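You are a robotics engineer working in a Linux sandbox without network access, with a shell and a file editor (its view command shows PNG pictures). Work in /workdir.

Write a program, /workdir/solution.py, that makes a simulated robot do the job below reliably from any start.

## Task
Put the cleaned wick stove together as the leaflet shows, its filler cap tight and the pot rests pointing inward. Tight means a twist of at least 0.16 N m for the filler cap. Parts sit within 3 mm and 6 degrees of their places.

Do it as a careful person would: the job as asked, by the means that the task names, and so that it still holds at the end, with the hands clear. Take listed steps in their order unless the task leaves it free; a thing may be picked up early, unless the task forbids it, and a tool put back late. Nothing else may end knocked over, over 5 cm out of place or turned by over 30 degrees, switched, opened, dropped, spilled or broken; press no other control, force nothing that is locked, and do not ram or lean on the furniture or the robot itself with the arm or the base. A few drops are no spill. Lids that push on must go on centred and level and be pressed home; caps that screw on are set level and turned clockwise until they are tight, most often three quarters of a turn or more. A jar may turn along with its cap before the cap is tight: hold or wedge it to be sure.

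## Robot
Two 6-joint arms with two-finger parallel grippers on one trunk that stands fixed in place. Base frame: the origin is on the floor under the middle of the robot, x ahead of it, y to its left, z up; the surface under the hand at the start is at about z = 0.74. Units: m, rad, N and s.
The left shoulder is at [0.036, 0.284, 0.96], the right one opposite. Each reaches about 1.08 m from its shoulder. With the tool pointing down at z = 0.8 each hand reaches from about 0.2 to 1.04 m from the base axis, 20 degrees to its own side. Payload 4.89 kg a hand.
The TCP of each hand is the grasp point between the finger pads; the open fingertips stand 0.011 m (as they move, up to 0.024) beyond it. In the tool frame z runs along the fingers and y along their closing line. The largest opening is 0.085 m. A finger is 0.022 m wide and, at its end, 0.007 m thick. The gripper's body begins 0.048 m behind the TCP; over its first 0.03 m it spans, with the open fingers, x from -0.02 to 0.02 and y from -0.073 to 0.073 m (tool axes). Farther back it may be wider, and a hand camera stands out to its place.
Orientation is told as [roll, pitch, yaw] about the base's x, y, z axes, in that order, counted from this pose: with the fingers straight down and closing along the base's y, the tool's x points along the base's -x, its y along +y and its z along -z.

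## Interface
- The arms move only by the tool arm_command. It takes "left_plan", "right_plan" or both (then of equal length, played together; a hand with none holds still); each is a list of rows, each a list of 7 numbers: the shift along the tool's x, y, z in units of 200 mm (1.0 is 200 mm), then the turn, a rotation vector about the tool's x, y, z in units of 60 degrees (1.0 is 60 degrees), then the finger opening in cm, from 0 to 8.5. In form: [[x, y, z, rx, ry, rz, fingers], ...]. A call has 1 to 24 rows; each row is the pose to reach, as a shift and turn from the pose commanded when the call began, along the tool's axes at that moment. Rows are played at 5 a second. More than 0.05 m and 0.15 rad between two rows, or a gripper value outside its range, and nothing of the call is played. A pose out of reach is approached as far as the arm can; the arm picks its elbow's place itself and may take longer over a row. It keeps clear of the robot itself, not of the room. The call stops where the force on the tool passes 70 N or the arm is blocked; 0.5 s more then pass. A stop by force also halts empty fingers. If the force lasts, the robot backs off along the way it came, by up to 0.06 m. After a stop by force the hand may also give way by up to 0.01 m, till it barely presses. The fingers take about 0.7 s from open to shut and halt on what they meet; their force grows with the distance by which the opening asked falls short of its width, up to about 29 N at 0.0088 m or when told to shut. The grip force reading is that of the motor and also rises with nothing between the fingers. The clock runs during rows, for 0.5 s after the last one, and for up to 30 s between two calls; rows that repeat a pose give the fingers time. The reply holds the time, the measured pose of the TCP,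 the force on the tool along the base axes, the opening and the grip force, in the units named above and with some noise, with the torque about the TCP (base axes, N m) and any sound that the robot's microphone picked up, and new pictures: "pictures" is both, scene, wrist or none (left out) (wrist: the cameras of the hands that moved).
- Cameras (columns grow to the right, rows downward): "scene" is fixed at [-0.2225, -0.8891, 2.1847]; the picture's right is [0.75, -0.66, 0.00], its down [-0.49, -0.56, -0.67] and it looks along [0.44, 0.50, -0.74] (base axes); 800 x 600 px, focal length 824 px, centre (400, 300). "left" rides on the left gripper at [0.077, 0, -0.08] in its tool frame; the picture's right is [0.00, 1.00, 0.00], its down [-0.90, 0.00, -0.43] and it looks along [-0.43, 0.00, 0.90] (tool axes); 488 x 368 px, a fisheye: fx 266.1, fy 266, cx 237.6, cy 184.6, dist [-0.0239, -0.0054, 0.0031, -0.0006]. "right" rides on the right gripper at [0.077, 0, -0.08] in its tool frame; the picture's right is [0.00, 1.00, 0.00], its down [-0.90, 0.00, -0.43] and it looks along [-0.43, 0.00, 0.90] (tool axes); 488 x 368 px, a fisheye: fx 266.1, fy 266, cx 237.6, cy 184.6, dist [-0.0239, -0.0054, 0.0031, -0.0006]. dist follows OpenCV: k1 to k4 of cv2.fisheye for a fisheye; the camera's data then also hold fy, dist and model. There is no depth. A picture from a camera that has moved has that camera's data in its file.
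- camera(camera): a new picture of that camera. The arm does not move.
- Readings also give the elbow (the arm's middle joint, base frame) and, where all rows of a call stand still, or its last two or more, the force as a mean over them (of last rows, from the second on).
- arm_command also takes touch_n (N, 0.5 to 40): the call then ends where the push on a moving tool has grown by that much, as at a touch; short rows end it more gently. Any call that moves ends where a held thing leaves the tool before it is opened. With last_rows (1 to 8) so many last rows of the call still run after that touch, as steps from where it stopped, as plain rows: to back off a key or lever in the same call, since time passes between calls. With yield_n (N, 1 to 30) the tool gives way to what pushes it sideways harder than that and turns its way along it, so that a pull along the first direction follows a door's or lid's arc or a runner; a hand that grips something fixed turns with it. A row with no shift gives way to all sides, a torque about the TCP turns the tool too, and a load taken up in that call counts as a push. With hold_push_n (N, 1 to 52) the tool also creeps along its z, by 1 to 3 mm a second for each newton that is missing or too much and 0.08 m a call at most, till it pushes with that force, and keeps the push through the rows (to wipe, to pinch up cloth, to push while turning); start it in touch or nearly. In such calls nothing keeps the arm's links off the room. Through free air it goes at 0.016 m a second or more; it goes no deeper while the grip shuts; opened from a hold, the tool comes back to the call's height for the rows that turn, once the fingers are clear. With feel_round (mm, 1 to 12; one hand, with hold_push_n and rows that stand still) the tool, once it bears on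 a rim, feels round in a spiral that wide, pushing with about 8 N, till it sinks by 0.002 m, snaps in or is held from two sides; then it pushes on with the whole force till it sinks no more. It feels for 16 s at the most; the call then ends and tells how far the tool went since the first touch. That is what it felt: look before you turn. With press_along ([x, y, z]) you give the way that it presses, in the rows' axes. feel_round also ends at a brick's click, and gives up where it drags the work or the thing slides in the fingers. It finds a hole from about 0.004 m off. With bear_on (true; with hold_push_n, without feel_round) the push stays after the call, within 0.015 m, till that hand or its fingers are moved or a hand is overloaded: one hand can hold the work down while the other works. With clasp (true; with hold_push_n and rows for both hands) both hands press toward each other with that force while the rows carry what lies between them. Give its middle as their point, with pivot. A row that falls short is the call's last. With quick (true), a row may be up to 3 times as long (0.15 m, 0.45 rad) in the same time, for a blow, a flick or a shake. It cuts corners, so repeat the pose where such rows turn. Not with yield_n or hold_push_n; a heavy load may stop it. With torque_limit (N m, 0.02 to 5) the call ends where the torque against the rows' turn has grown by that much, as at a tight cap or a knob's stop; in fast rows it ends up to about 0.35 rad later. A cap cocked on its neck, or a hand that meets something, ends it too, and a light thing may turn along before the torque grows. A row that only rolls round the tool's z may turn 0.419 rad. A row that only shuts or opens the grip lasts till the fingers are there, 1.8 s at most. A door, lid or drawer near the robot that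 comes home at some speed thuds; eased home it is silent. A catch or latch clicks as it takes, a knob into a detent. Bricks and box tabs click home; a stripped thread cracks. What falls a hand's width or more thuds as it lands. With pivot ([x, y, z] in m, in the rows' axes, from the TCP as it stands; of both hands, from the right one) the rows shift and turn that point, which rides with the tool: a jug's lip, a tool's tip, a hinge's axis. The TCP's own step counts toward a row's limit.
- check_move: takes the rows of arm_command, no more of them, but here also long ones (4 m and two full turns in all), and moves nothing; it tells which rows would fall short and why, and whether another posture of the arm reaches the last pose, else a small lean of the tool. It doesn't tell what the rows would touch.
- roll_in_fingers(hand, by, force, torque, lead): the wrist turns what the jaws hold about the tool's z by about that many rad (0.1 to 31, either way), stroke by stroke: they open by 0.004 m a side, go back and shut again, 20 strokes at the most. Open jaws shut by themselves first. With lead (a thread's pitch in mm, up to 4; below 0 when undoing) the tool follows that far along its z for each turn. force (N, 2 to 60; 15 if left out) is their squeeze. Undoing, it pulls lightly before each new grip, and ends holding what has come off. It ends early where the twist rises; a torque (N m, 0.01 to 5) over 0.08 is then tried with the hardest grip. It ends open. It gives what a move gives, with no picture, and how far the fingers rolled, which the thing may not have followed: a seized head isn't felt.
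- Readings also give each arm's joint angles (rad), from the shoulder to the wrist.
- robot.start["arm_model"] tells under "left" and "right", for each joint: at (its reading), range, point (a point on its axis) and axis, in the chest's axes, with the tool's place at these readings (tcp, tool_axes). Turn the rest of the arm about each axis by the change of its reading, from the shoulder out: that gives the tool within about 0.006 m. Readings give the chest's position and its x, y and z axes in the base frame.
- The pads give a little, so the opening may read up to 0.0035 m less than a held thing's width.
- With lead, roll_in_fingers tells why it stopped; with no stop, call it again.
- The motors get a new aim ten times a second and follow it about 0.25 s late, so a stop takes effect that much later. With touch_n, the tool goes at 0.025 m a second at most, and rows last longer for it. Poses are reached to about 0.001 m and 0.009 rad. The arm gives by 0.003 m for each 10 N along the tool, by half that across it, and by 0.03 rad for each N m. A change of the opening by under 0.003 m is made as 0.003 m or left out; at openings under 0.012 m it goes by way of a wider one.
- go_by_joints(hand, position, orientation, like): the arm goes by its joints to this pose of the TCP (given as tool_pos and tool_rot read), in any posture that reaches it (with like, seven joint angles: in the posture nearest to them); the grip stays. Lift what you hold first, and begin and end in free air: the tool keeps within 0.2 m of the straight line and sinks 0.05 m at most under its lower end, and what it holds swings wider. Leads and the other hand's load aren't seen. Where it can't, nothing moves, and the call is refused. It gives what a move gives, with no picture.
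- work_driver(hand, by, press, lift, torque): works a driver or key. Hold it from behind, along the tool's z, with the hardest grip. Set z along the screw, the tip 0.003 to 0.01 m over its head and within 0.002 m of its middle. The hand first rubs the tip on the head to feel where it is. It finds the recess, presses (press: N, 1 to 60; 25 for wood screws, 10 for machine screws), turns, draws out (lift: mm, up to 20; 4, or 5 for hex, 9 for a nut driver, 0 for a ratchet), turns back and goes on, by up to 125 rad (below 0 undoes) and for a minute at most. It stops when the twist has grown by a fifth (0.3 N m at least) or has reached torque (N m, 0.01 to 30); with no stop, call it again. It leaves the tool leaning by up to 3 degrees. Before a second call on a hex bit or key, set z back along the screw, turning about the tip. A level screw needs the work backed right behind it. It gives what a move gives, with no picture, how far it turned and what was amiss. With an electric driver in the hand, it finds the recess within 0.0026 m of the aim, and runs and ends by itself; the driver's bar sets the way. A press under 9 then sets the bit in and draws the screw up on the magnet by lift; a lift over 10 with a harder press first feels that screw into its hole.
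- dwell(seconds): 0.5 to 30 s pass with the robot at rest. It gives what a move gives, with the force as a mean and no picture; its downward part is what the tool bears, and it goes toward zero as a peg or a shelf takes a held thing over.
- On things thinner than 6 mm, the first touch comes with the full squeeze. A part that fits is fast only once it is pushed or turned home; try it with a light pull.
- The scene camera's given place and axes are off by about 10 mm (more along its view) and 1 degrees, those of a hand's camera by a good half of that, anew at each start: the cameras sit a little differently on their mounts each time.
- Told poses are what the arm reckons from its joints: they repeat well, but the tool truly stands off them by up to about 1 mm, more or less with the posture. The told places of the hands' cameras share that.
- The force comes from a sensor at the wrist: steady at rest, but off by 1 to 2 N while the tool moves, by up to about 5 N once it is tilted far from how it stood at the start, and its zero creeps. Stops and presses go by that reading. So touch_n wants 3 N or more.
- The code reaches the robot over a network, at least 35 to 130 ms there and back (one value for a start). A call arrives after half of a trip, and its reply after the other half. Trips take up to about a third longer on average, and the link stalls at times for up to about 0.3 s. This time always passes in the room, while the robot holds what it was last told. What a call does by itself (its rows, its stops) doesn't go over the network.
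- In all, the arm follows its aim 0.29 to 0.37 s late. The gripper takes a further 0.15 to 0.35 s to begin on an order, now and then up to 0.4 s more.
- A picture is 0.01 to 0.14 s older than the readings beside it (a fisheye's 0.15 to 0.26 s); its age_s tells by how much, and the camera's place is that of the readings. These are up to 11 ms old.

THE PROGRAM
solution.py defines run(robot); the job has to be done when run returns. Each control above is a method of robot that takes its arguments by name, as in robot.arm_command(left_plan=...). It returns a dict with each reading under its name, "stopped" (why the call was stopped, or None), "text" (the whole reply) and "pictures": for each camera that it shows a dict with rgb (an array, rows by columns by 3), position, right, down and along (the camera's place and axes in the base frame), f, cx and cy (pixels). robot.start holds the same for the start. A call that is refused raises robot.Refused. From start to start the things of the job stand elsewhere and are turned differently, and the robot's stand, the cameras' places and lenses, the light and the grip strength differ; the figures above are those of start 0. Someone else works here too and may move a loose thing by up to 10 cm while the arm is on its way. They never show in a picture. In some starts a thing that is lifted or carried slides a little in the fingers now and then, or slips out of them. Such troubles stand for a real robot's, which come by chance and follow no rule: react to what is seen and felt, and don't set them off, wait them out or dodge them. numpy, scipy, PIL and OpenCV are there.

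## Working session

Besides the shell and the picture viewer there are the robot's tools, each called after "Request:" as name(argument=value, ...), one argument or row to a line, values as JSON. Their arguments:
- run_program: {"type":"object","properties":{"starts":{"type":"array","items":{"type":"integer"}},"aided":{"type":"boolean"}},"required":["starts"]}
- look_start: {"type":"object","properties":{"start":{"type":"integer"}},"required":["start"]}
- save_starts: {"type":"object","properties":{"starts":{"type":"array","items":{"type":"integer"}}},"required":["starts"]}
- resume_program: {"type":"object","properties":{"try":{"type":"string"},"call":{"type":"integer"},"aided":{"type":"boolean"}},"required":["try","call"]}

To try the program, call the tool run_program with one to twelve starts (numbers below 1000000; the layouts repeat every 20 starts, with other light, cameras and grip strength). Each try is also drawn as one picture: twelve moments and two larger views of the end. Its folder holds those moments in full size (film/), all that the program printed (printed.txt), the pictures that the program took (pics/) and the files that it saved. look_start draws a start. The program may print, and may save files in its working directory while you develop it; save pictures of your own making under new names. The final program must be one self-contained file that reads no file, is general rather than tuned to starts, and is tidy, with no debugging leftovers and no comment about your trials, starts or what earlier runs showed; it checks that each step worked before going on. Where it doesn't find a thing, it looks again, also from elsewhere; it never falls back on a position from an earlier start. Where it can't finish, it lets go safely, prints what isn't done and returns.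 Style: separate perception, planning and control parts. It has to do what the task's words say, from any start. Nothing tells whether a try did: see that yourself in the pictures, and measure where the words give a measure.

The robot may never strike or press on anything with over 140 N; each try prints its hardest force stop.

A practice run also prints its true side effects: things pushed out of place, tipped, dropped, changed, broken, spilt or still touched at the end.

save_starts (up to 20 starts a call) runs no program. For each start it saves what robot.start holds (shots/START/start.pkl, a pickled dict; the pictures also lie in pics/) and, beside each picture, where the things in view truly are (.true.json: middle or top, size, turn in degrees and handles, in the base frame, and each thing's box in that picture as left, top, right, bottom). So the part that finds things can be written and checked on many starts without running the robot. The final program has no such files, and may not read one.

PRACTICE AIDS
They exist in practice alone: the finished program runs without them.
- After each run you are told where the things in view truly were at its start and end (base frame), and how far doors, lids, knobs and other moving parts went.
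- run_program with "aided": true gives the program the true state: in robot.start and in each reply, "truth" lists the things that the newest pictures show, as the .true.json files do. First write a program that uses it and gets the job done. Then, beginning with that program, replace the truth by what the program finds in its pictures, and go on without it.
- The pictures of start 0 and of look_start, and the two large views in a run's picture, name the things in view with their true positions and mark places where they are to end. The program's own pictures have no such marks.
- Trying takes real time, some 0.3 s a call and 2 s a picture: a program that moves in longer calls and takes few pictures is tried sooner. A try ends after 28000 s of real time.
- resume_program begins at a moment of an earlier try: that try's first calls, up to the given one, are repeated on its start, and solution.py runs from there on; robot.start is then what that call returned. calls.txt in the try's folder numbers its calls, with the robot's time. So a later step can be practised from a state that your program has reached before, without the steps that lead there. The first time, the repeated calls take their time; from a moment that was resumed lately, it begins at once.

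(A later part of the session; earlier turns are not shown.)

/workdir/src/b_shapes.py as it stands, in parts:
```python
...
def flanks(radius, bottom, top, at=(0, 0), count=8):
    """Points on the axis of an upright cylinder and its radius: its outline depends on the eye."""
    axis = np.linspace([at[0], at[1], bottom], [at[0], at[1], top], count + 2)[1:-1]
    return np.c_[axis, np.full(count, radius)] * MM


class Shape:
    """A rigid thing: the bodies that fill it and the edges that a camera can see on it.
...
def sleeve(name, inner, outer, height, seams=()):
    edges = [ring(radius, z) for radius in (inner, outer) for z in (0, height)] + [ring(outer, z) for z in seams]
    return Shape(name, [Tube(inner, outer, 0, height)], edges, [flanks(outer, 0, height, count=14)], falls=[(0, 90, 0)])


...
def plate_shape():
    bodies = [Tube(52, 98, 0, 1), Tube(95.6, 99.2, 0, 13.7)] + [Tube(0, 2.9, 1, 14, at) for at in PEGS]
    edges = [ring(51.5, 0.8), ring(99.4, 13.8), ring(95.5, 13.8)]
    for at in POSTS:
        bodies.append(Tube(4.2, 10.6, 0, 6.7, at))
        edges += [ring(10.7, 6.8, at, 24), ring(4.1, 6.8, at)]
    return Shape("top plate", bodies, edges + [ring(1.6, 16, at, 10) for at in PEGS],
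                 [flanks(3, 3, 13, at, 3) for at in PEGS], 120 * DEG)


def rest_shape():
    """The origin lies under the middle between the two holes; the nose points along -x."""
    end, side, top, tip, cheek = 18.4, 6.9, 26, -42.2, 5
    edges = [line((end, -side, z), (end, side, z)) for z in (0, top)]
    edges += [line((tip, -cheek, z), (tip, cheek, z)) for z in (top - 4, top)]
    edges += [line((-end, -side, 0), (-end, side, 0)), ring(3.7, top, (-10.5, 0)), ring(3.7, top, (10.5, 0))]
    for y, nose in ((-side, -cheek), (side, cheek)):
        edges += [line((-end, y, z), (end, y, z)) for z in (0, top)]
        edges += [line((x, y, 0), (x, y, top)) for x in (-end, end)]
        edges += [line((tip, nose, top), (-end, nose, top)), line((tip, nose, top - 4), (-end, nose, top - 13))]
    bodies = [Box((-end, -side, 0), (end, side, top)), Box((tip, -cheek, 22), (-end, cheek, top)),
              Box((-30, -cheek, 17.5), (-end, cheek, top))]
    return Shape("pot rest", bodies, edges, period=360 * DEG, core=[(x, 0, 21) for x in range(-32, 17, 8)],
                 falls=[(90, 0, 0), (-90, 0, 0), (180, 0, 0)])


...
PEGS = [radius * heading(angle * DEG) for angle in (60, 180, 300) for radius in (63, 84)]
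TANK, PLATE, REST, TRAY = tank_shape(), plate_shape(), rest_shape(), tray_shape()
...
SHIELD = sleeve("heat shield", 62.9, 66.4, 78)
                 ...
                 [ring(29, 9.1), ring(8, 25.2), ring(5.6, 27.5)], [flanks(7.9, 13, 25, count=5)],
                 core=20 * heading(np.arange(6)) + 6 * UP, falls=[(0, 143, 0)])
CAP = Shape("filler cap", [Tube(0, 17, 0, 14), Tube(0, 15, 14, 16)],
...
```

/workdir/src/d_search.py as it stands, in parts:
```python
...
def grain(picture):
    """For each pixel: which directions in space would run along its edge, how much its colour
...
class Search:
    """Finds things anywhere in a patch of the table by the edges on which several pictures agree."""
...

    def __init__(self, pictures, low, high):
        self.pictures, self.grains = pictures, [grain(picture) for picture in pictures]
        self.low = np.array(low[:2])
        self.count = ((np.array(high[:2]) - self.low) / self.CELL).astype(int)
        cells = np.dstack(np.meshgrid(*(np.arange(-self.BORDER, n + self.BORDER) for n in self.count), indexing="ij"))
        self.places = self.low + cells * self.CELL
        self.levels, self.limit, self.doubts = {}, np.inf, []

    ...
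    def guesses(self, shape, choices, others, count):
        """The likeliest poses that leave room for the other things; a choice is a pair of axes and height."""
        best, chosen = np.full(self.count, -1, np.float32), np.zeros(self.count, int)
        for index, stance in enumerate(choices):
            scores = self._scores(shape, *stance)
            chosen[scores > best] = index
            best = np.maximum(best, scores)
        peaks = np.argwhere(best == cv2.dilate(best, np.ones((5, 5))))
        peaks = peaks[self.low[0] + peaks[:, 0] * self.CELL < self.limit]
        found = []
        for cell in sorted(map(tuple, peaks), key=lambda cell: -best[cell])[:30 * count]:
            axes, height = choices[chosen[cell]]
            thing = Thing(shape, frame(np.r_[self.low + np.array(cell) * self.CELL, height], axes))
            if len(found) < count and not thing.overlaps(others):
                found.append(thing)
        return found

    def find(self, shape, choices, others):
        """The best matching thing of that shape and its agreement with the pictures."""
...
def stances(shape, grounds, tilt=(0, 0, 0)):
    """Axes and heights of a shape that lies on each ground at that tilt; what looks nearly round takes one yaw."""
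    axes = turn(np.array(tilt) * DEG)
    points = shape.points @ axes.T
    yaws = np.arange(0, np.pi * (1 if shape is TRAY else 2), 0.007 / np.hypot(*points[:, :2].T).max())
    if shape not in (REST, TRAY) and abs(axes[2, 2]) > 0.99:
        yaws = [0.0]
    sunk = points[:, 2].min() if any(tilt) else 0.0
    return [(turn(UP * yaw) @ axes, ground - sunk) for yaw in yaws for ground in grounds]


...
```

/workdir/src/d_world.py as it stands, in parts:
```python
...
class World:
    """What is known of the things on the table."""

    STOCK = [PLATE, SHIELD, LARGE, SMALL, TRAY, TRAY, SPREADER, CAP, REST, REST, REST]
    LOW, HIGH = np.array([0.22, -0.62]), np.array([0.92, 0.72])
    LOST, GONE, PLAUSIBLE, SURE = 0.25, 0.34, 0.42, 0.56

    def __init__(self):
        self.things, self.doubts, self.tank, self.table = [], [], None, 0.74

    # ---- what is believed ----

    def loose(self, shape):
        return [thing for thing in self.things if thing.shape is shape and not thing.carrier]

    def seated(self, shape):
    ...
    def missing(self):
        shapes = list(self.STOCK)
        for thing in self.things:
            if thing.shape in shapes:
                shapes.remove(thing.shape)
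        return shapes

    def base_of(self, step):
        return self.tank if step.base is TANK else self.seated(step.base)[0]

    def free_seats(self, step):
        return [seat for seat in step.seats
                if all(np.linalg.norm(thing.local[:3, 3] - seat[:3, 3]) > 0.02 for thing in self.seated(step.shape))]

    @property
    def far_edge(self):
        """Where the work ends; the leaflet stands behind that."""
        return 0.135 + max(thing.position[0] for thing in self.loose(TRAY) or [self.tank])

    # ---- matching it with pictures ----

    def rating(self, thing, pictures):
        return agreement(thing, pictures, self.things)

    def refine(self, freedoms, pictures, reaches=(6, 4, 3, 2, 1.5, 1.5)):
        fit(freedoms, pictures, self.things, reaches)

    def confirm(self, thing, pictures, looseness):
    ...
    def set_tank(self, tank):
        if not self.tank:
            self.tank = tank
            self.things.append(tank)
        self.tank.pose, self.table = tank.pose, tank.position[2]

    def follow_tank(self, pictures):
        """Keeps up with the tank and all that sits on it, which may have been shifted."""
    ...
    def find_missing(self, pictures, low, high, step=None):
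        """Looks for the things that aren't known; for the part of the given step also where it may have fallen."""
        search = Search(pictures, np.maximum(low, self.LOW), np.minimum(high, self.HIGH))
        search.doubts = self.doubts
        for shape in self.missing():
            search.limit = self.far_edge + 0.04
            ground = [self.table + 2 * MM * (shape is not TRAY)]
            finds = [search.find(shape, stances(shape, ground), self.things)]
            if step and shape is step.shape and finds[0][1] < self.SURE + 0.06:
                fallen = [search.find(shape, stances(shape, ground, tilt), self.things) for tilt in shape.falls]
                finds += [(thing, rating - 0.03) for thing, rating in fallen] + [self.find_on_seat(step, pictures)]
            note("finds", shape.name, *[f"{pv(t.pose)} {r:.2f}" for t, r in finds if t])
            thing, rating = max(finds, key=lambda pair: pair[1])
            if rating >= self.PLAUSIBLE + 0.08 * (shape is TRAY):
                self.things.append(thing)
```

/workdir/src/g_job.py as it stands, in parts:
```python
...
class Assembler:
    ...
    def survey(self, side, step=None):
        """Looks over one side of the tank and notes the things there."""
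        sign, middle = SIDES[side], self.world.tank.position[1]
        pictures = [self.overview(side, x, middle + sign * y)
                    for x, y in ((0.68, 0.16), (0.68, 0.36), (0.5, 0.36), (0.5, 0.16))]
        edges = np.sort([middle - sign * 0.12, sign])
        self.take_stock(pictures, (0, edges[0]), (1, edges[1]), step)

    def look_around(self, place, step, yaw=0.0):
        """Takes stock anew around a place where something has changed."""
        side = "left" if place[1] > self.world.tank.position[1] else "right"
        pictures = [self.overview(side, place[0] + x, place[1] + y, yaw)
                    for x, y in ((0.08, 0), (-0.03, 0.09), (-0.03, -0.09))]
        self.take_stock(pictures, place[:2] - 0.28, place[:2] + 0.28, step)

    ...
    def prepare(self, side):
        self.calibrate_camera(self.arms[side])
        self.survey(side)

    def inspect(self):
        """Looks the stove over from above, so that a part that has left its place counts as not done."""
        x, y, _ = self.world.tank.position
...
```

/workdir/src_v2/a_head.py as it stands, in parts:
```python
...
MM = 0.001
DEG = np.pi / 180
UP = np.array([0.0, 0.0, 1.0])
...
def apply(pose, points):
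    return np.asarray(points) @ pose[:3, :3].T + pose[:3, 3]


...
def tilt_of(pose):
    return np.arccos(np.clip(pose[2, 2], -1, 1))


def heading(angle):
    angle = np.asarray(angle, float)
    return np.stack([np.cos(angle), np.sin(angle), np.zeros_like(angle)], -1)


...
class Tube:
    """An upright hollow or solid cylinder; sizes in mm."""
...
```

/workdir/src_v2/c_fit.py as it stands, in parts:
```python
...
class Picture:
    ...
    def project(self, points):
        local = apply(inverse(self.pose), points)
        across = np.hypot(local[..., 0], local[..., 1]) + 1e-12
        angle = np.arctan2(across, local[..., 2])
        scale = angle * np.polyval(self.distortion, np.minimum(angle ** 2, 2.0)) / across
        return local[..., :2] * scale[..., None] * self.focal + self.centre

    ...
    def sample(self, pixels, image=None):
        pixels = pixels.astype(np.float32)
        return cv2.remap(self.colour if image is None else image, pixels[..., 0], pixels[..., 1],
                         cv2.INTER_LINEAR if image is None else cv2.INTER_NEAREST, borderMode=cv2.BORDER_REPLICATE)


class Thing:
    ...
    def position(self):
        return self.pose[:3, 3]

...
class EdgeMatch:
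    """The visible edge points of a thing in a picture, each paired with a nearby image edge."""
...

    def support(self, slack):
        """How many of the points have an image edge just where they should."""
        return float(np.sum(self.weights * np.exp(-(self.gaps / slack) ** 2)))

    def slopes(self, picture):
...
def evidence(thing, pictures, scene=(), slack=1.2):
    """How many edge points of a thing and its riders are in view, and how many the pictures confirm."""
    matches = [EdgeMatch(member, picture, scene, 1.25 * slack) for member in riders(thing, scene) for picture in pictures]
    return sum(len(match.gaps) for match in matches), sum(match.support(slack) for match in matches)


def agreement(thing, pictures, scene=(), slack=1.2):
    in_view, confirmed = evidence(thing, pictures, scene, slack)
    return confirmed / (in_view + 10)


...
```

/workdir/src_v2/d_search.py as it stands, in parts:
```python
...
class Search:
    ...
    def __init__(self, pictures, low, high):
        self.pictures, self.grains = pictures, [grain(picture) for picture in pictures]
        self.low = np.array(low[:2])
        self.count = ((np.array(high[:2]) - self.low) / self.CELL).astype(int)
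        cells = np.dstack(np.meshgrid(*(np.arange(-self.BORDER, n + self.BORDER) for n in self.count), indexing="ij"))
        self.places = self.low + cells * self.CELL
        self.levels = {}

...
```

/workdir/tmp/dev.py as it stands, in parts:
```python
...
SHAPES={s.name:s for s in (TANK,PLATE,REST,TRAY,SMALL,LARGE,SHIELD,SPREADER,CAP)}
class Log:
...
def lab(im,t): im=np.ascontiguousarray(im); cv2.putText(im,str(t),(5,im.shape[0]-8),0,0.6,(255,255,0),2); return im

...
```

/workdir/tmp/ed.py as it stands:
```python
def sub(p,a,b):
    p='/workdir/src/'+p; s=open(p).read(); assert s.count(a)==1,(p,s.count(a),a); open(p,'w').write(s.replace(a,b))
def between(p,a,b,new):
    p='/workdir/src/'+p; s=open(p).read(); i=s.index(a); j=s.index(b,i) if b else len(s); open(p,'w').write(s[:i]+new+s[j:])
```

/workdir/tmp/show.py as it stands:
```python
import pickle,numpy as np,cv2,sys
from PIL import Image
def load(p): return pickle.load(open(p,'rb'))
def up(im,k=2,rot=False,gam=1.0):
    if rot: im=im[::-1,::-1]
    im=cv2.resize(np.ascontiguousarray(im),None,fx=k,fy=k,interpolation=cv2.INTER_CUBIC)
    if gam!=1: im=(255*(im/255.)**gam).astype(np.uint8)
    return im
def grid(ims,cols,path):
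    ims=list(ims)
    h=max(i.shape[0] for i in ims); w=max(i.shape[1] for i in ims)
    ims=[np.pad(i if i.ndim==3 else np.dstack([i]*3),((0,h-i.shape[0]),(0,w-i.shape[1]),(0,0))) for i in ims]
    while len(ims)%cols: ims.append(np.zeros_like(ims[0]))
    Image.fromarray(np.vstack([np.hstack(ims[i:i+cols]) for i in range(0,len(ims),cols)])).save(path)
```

View /workdir/tmp/a.png

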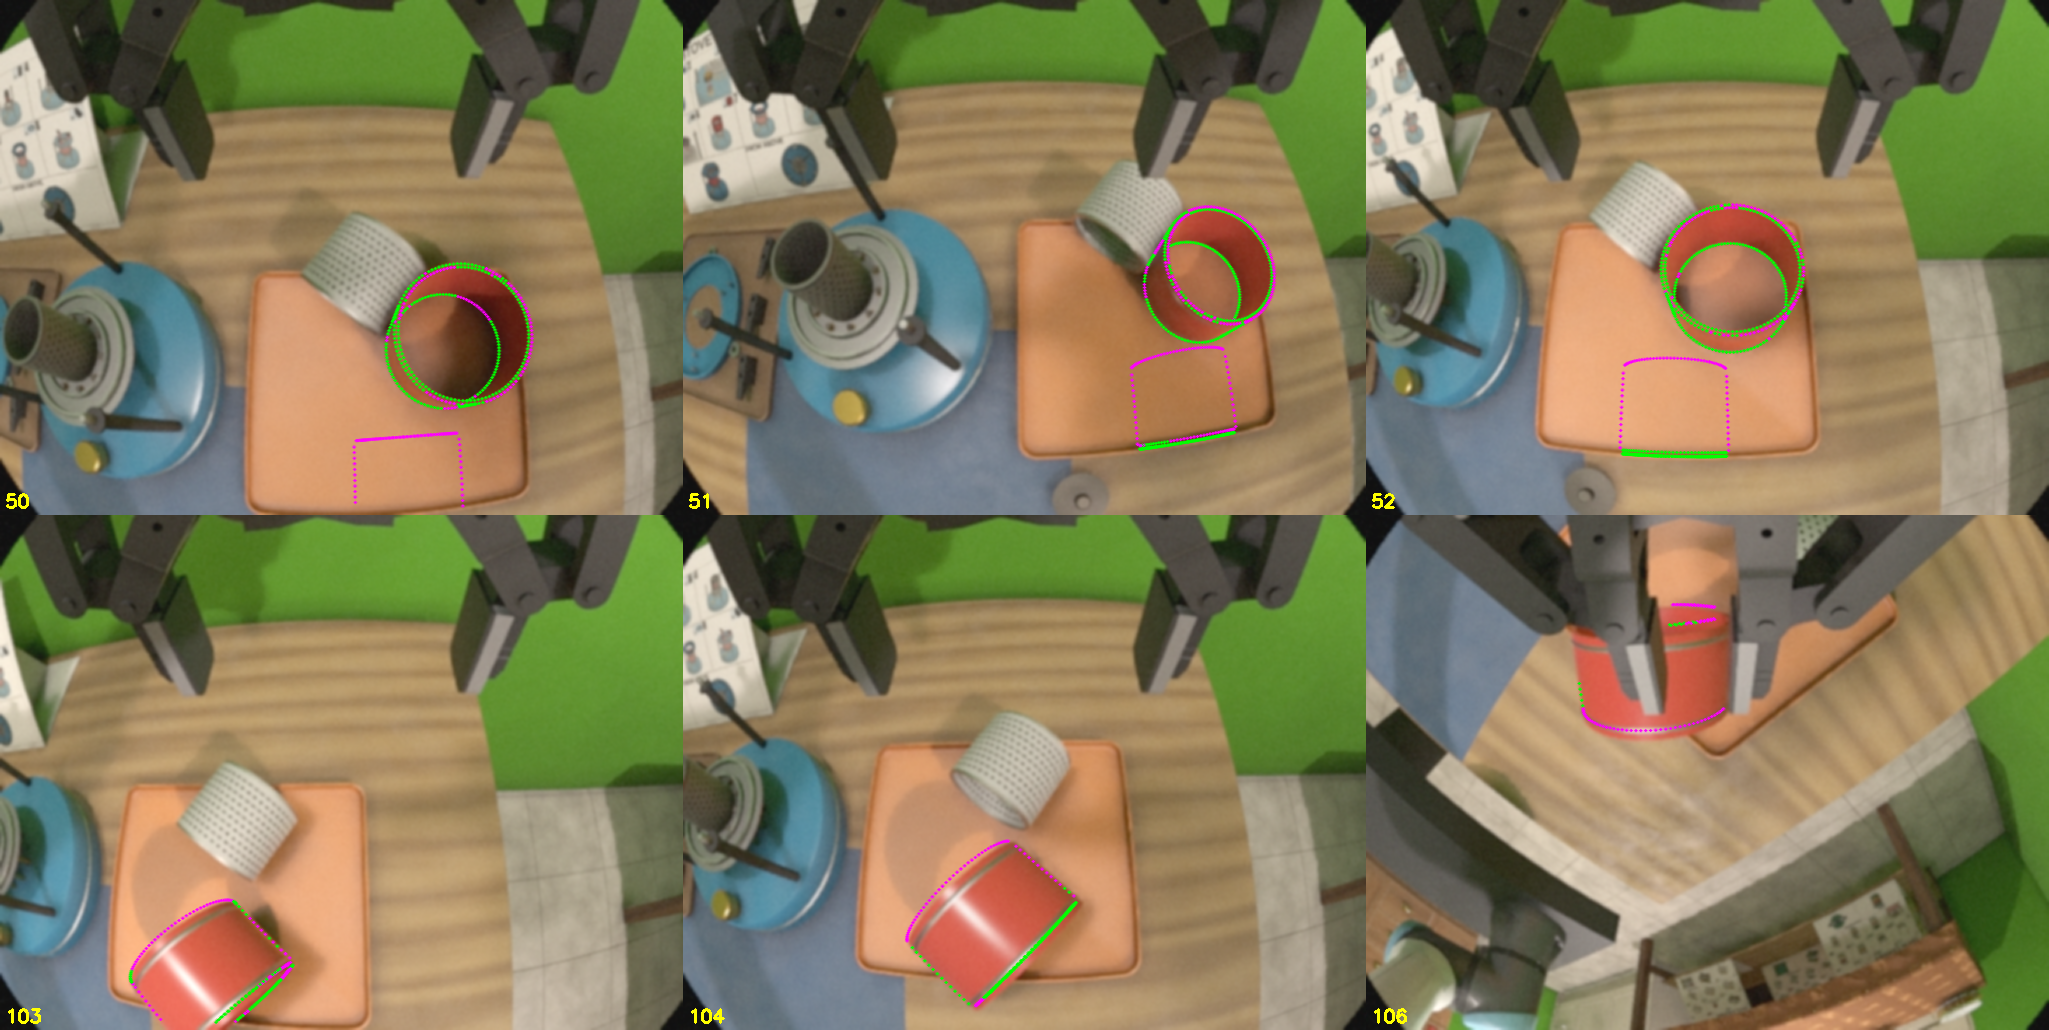

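```bash
cd /workdir; for f in runs/01[5-9]*/notes.txt runs/02*/notes.txt; do python3 - $f <<'E'
import sys,re
N=open(sys.argv[1]).read().split('\n'); plan=''
for i,l in enumerate(N):
    if ' plan ' in l: plan=re.sub(' +',' ',l.split(' plan ')[1])[:48]
    if ' DROP ' in l: plan='inj'
    if ('left the tool' in l and 'SETBACK' not in l or 'slid in' in l or "isn't held" in l) and plan!='inj':
        print(sys.argv[1][5:-10],'|',plan,'|',re.sub(' +',' ',l.split('stop ')[1])[:32] if 'stop ' in l else l.split('SETBACK')[1])
E
done
cd tmp; python3 -c "
from dev import *
ims=[]
for run,s in ((21,45),(21,44)):
  L=Log(run,s)
  for i in (17,20):
    p=L[i]; th=L[21].things; t=[t for t in th if t.shape is SHIELD][0]
    # unwrap outer wall
    A,Z=np.meshgrid(np.arange(0,360,1.)*DEG,np.arange(84,-6,-0.4)*MM)
    pts=apply(t.pose,heading(A)*0.066+UP*Z[...,None]); im=(np.clip(p.sample(p.project(pts)),0,1)**1.4*255).astype(np.uint8).copy()
    for z in range(0,81,10): r=int((84-z)/0.4); im[r,::6]=(0,255,0); cv2.putText(im,str(z),(0,r),0,0.35,(255,255,0))
    ims.append(im)
grid(ims,4,'/workdir/tmp/a.png')"
```

```text
018_start0 | pot rest left [627.4 187.8 776. 0.4 0. 2. ] 0.70 |  the pot rest isn't held as it should be
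018_start4 | pot rest left [620.9 228.5 775.7 0.3 0.1 -4.4] 0 | left [621.1 227.3 916.9 0.2 0.3 
019_start11 | top plate left [661.8 365.3 769.4 0.6 0.4 38.8]  | left [661.5 365.4 791.5 -0.1 0.2
019_start11 | pot rest left [549. 287. 775.2 0.8 -0.2 -0. ] 0. | left [549.9 285.4 795.8 0.5 0.1 
019_start17 | pot rest left [597. 240.7 776.7 1. -0.1 0.3] 0.7 |  the pot rest isn't held as it should be
019_start2 | small burner sleeve left [ 582.3 -120.5 812.7 -0 | left [ 582.9 -119.7 1005.4 -0.2 
020_start29 | top plate left [656.1 359.2 769.5 0.6 0.2 37.6]  | left [655.9 359.2 902.2 -0.1 -0.
021_start41 | top plate left [698.3 452.4 769.5 0. -0. 34.1] 0 | left [697.9 452.5 943.2 -0. -0.3
021_start41 | pot rest left [755.2 414.4 763.2 -48.3 44.8 79.7 | left [756.3 416.7 772.7 -47. 45.
021_start42 | large burner sleeve right [ 712.9 -169.5 826.2 0 |  the large burner sleeve slid in the fingers
021_start42 | pot rest left [756.6 280.7 772.5 0.6 -0.2 -0.6]  | left [756.8 280.5 854.4 0.9 -0.2
021_start42 | pot rest left [593.1 280.7 771.8 0.6 -0.5 -0.2]  | left [593.5 281.1 849.7 0.5 -0.3
021_start46 | pot rest left [403.1 88.8 769.7 -2.1 1.3 -30.6]  | left [ 419.5 88. 1010.2 -2.3 0.8
021_start47 | pot rest left [625.6 275.3 771.4 0.1 -0.4 -3.5]  |  the pot rest slid in the fingers
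```

View /workdir/tmp/a.png

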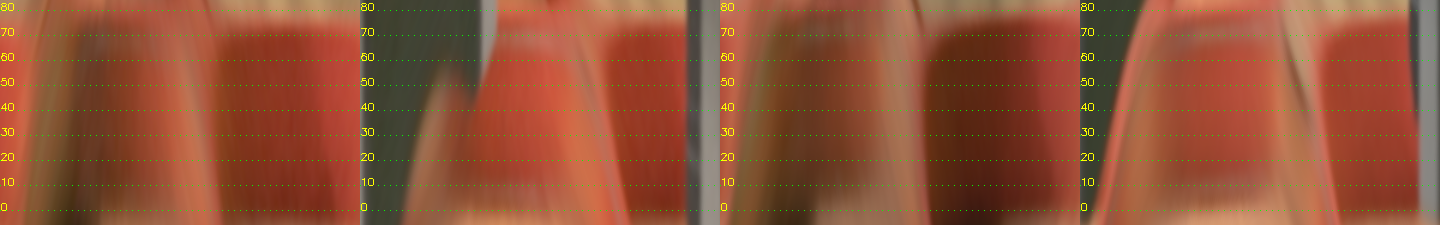

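```bash
cd /workdir/tmp; python3 -c "
from dev import *
ims=[]
L=Log(21,45); ims.append(up(L[104].rgb,3,True,0.75)[600:1104,400:1000])
L=Log(20,26)
I=[i for i in range(len(L)) if 'grasp' in L.L[i]['tag'] ]
for i in I:
    p=L[i]; t=[t for t in p.things if t.shape is SHIELD][0]
    if np.linalg.norm(t.position-p.tool[:3,3])<0.2 and t.position[2]<0.76:
        A,Z=np.meshgrid(np.arange(0,360,0.6)*DEG,np.arange(90,-10.7,-0.2)*MM)
        pts=apply(t.pose,heading(A)*0.0664+UP*Z[...,None]); im=(np.clip(p.sample(p.project(pts)),0,1)**1.4*255).astype(np.uint8).copy()
        for z in range(0,81,10): r=int((90-z)/0.2); im[r,::8]=(0,255,0); cv2.putText(im,str(z),(0,r),0,0.35,(255,255,0))
        ims.append(lab(im,i))
print(len(ims)); grid([ims[0]]+ims[-5:],3,'/workdir/tmp/a.png')"
```

```text
3
```

View /workdir/tmp/a.png

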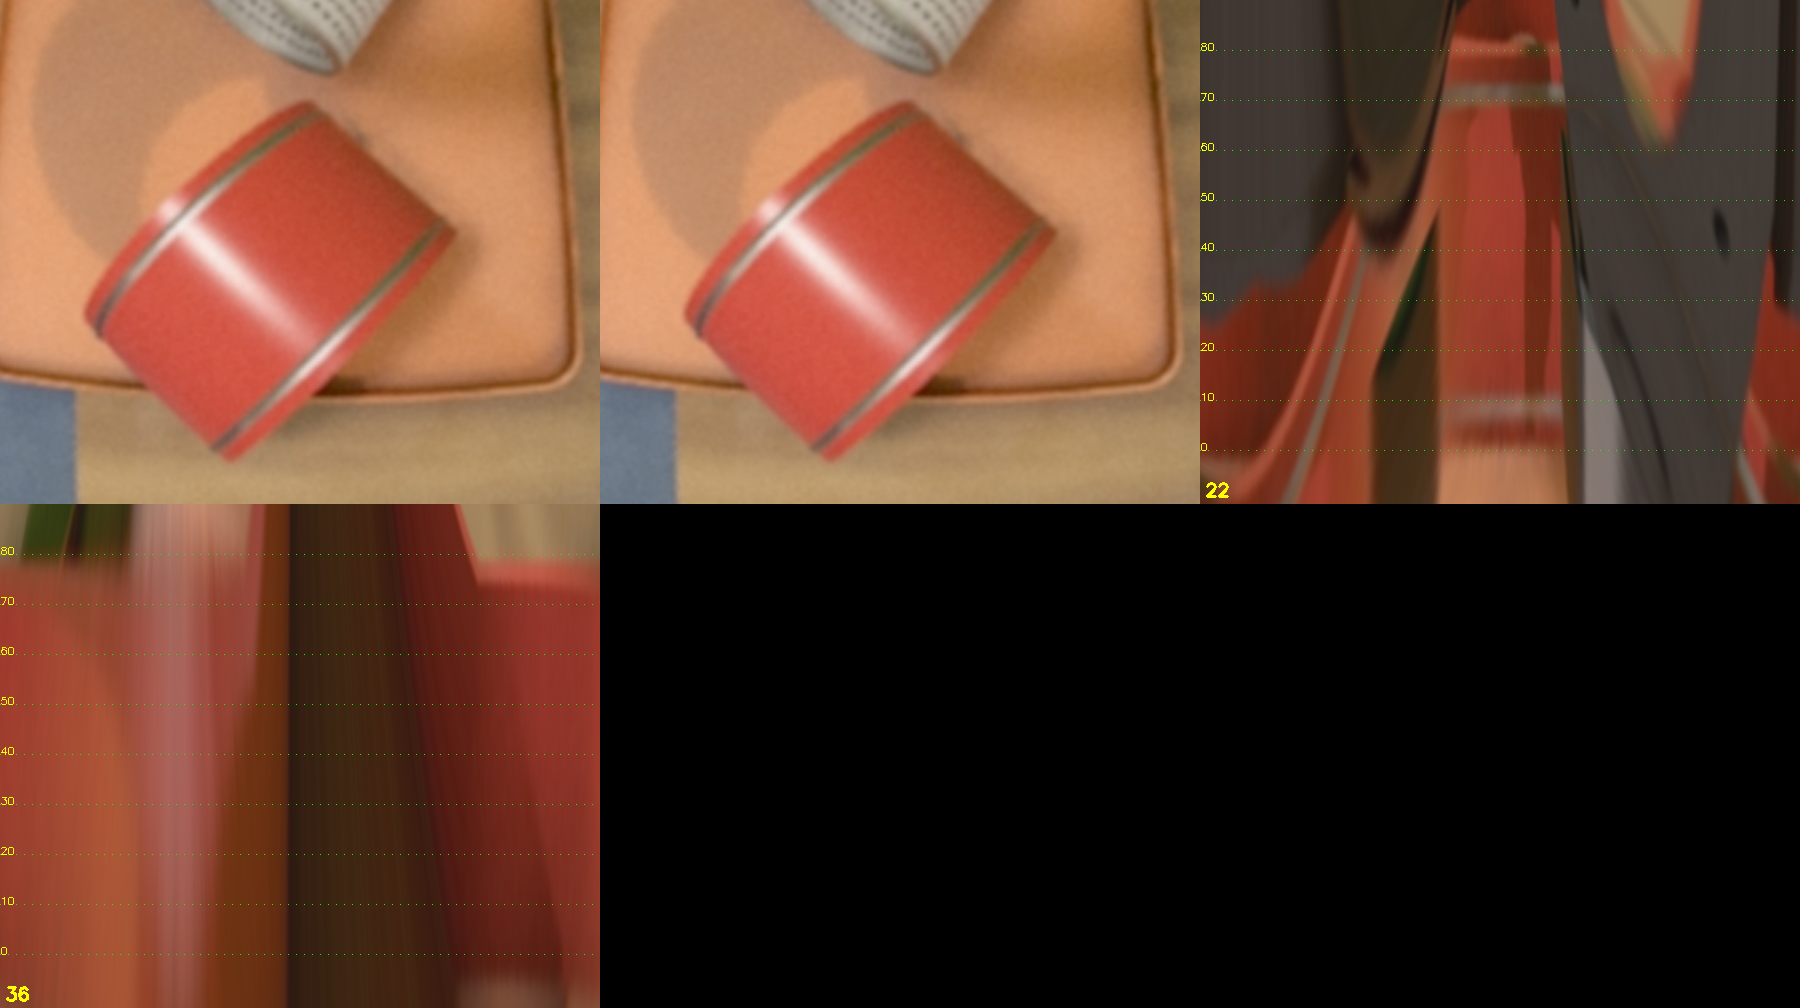

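```bash
cd /workdir; cp -r src src_v3; python3 - <<'E'
exec(open('tmp/ed.py').read())
# A: points that pile up in the picture count once
sub('c_fit.py','''    def support(self, slack):
        """How many of the points have an image edge just where they should."""
        return float(np.sum(self.weights * np.exp(-(self.gaps / slack) ** 2)))
''','''    def tally(self, slack):
        """How many points there are, and how many have an image edge just where they should;
        points that pile up in the picture count as one."""
        _, cells, counts = np.unique(np.round(self.pixels / 1.5) @ [1, 1000], return_inverse=True, return_counts=True)
        return len(counts), np.sum(self.weights * np.exp(-(self.gaps / slack) ** 2) / counts[cells])
''')
between('c_fit.py','''    matches = [EdgeMatch(member''','''

def agreement''','''    return np.sum([EdgeMatch(member, picture, scene, 1.25 * slack).tally(slack)
                   for member in riders(thing, scene) for picture in pictures], axis=0)
''')
# B: falls
sub('b_shapes.py','''    return Shape(name, [Tube(inner, outer, 0, height)], edges, [flanks(outer, 0, height, count=14)], falls=[(0, 90, 0)])''',
'''    return Shape(name, [Tube(inner, outer, 0, height)], edges, [flanks(outer, 0, height, count=14)],
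                 falls=[(0, 9, 0), (0, 90, 0)])''')
sub('b_shapes.py','''for at in PEGS], 120 * DEG)''','''for at in PEGS], 120 * DEG, falls=[(0, 4, 0)])''')
sub('b_shapes.py','''falls=[(90, 0, 0), (-90, 0, 0), (180, 0, 0)])''','''falls=[(0, 12, 0), (0, -12, 0), (90, 0, 0), (-90, 0, 0), (0, 90, 0), (180, 0, 0)])''')
sub('b_shapes.py','''falls=[(0, 143, 0)])''','''falls=[(0, 15, 0), (0, 143, 0)])''')
# C: bounds
between('d_search.py','''    def __init__(self, pictures, low, high):''','''        self.low = ''','''    def __init__(self, pictures, low, high, doubts=(), leeway=None):
        self.pictures, self.grains = pictures, [grain(picture) for picture in pictures]
        self.doubts, self.leeway = doubts, leeway
''')
sub('d_search.py','''        self.levels, self.limit, self.doubts = {}, np.inf, []''','''        self.levels = {}''')
sub('d_search.py','''        peaks = peaks[self.low[0] + peaks[:, 0] * self.CELL < self.limit]
''','''        if self.leeway:
            peaks = peaks[self.leeway(np.c_[self.low + peaks * self.CELL, np.full(len(peaks), choices[0][1])]) > 0]
''')
sub('d_search.py','''    if shape not in (REST, TRAY) and abs(axes[2, 2]) > 0.99:
        yaws = [0.0]
''','''    if shape not in (REST, TRAY) and abs(axes[2, 2]) > 0.9:
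        yaws = np.arange(0, 360, 45) * DEG if any(tilt) else [0.0]
''')
between('d_world.py','''    @property
    def far_edge''','''    # ---- matching''','''    def leeway(self, points):
        """How far each point keeps off the walls and off the leaflet, which leans back behind the left half."""
        x, y, z = (points - self.middle).T
        leaflet = np.maximum(0.16 + 0.35 * z - x, -0.07 - y)
        return np.minimum(leaflet, np.minimum(0.59 - y, 0.4 - x))

    def stake_out(self):
        """Takes the middle of the work from the trays on either side of the tank."""
        middles = [tray.position - [0, self.TRAY_ASIDE * np.sign(tray.position[1] - self.tank.position[1]), 0]
                   for tray in self.loose(TRAY)]
        self.middle = np.mean(middles, axis=0) if middles else self.tank.position + [0.04, 0, 0]

''')
sub('d_world.py','''0.25, 0.34, 0.42, 0.56
''','''0.25, 0.34, 0.42, 0.56
    TRAY_ASIDE = 0.305
''')
sub('d_world.py','''        self.things, self.doubts, self.tank, self.table = [], [], None, 0.74
''','''        self.things, self.doubts = [], []
        self.tank, self.table, self.middle = None, 0.74, None
''')
sub('d_world.py','''        self.tank.pose, self.table = tank.pose, tank.position[2]
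''','''        self.tank.pose, self.table = tank.pose, tank.position[2]
        self.stake_out()
''')
sub('d_world.py','''np.minimum(high, self.HIGH))
        search.doubts = self.doubts
        for shape in self.missing():
            search.limit = self.far_edge + 0.04
''','''np.minimum(high, self.HIGH), self.doubts, self.leeway)
        for shape in self.missing():
''')
sub('g_job.py','''        self.survey(side)

''','''        self.survey(side)
        self.world.stake_out()

''')
E
cat > tmp/t_fall.py <<'E'
from dev import *
import dev,time
dev.note=lambda *a:None
def centre(t): o=t.outline; return (o.min(0)+o.max(0))/2
run=int(sys.argv[1])
for s in map(int,sys.argv[2].split(',')):
    L=Log(run,s); tags=[e['tag'] for e in L.L]; N=open(L.dir+'/notes.txt').read().split('\n'); seen=set()
    for l in N:
        if ' TRUTH ' not in l: continue
        i=int(l.split()[3][1:]); shape=[sh for n,sh in SHAPES.items() if ' TRUTH '+n in l][0]
        if 'look_around' not in tags[i]: continue
        P=[L[k] for k in (i-2,i-1,i)]; T={}
        for p in P:
            tr=p.e['truth']; tr=tr['things'] if isinstance(tr,dict) else tr
            for t in tr:
                if t['name']==shape.name and t['centre'][2]<0.85: T[str(t['centre'])]=t
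        T=sorted(T.values(),key=lambda t:-t['tilt'])
        if not T or (T[0]['tilt']==0 and len(sys.argv)<4) or (str(T[0]['centre']),shape.name) in seen: continue
        seen.add((str(T[0]['centre']),shape.name)); c=np.array(T[0]['centre'])
        W=World(); W.things=[t for t in P[-1].things if not(t.shape is shape and t.position[2]<0.85 and (shape is not REST or min(np.linalg.norm(centre(t)-u['centre']) for u in T[1:]+[dict(centre=np.zeros(3))])>0.015))]
        W.tank=W.things[0]; W.table=W.tank.position[2]; W.stake_out()
        place=np.mean([p.tool[:3,3] for p in P],0); t0=time.time()
        S=Search(P,np.maximum(place[:2]-0.28,W.LOW),np.minimum(place[:2]+0.28,W.HIGH),[],W.leeway); out=[]
        for tilt in [(0,0,0)]+list(shape.falls):
            t,r=S.find(shape,stances(shape,[W.table+2*MM],tilt),W.things)
            if t: d=np.linalg.norm(centre(t)-c); out.append(f"{r:.2f}{'*' if d<0.012 else ' '}({tilt_of(t.pose)/DEG:.0f},{d*1000:.0f})")
        print(s,i,shape.name[:10],T[0]['tilt'],' '.join(out),f'{time.time()-t0:.0f}s',flush=True)
E
cd tmp; (python3 t_fall.py 21 41,42,44 > o1.txt 2>&1 & python3 t_fall.py 21 45,46 > o2.txt 2>&1; wait); cat o1.txt o2.txt
```

```text
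41 39 small burn 90 0.23 (0,15) 0.21 (8,152) 0.58*(90,1) 3s
41 122 pot rest 90 0.32 (0,246) 0.36 (13,239) 0.27 (11,200) 0.35*(95,5) 0.57*(93,4) 0.42 (91,287) 0.32 (174,268) 6s
41 150 pot rest 90 0.31 (0,276) 0.35 (14,274) 0.38 (17,273) 0.41*(91,2) 0.60*(89,2) 0.33 (97,18) 0.35*(169,4) 6s
41 155 pot rest 90 0.30 (0,12) 0.36*(17,8) 0.36*(17,7) 0.52*(105,4) 0.42 (105,22) 0.41 (90,233) 0.46*(165,7) 6s
42 52 large burn 6 0.49*(0,2) 0.79*(6,1) 0.41 (84,177) 3s
42 62 large burn 7 0.48*(0,2) 0.76*(7,1) 0.31 (88,77) 3s
42 88 heat shiel 6 0.41*(0,5) 0.66*(6,0) 0.13 (90,144) 3s
42 126 pot rest 90 0.41 (0,258) 0.37 (16,59) 0.42 (29,68) 0.57*(90,7) 0.47 (86,110) 0.37 (90,258) 0.46 (157,153) 7s
44 78 heat shiel 12 0.34*(0,11) 0.60*(12,2) 0.24 (88,23) 3s
44 135 pot rest 90 0.30*(0,9) 0.32 (13,229) 0.32*(17,9) 0.48 (86,19) 0.63*(96,6) 0.33 (93,114) 0.34*(179,10) 7s
45 52 large burn 79 0.23 (0,17) 0.26 (9,17) 0.41 (84,199) 3s
45 105 heat shiel 90 0.15 (0,27) 0.19 (6,124) 0.66*(90,1) 3s
46 52 large burn 90 0.32*(0,9) 0.34*(10,8) 0.66*(90,2) 3s
46 120 pot rest 90 0.29 (0,204) 0.28 (10,51) 0.27 (5,51) 0.49*(94,3) 0.67*(87,2) 0.22 (84,72) 0.34*(177,9) 6s
```

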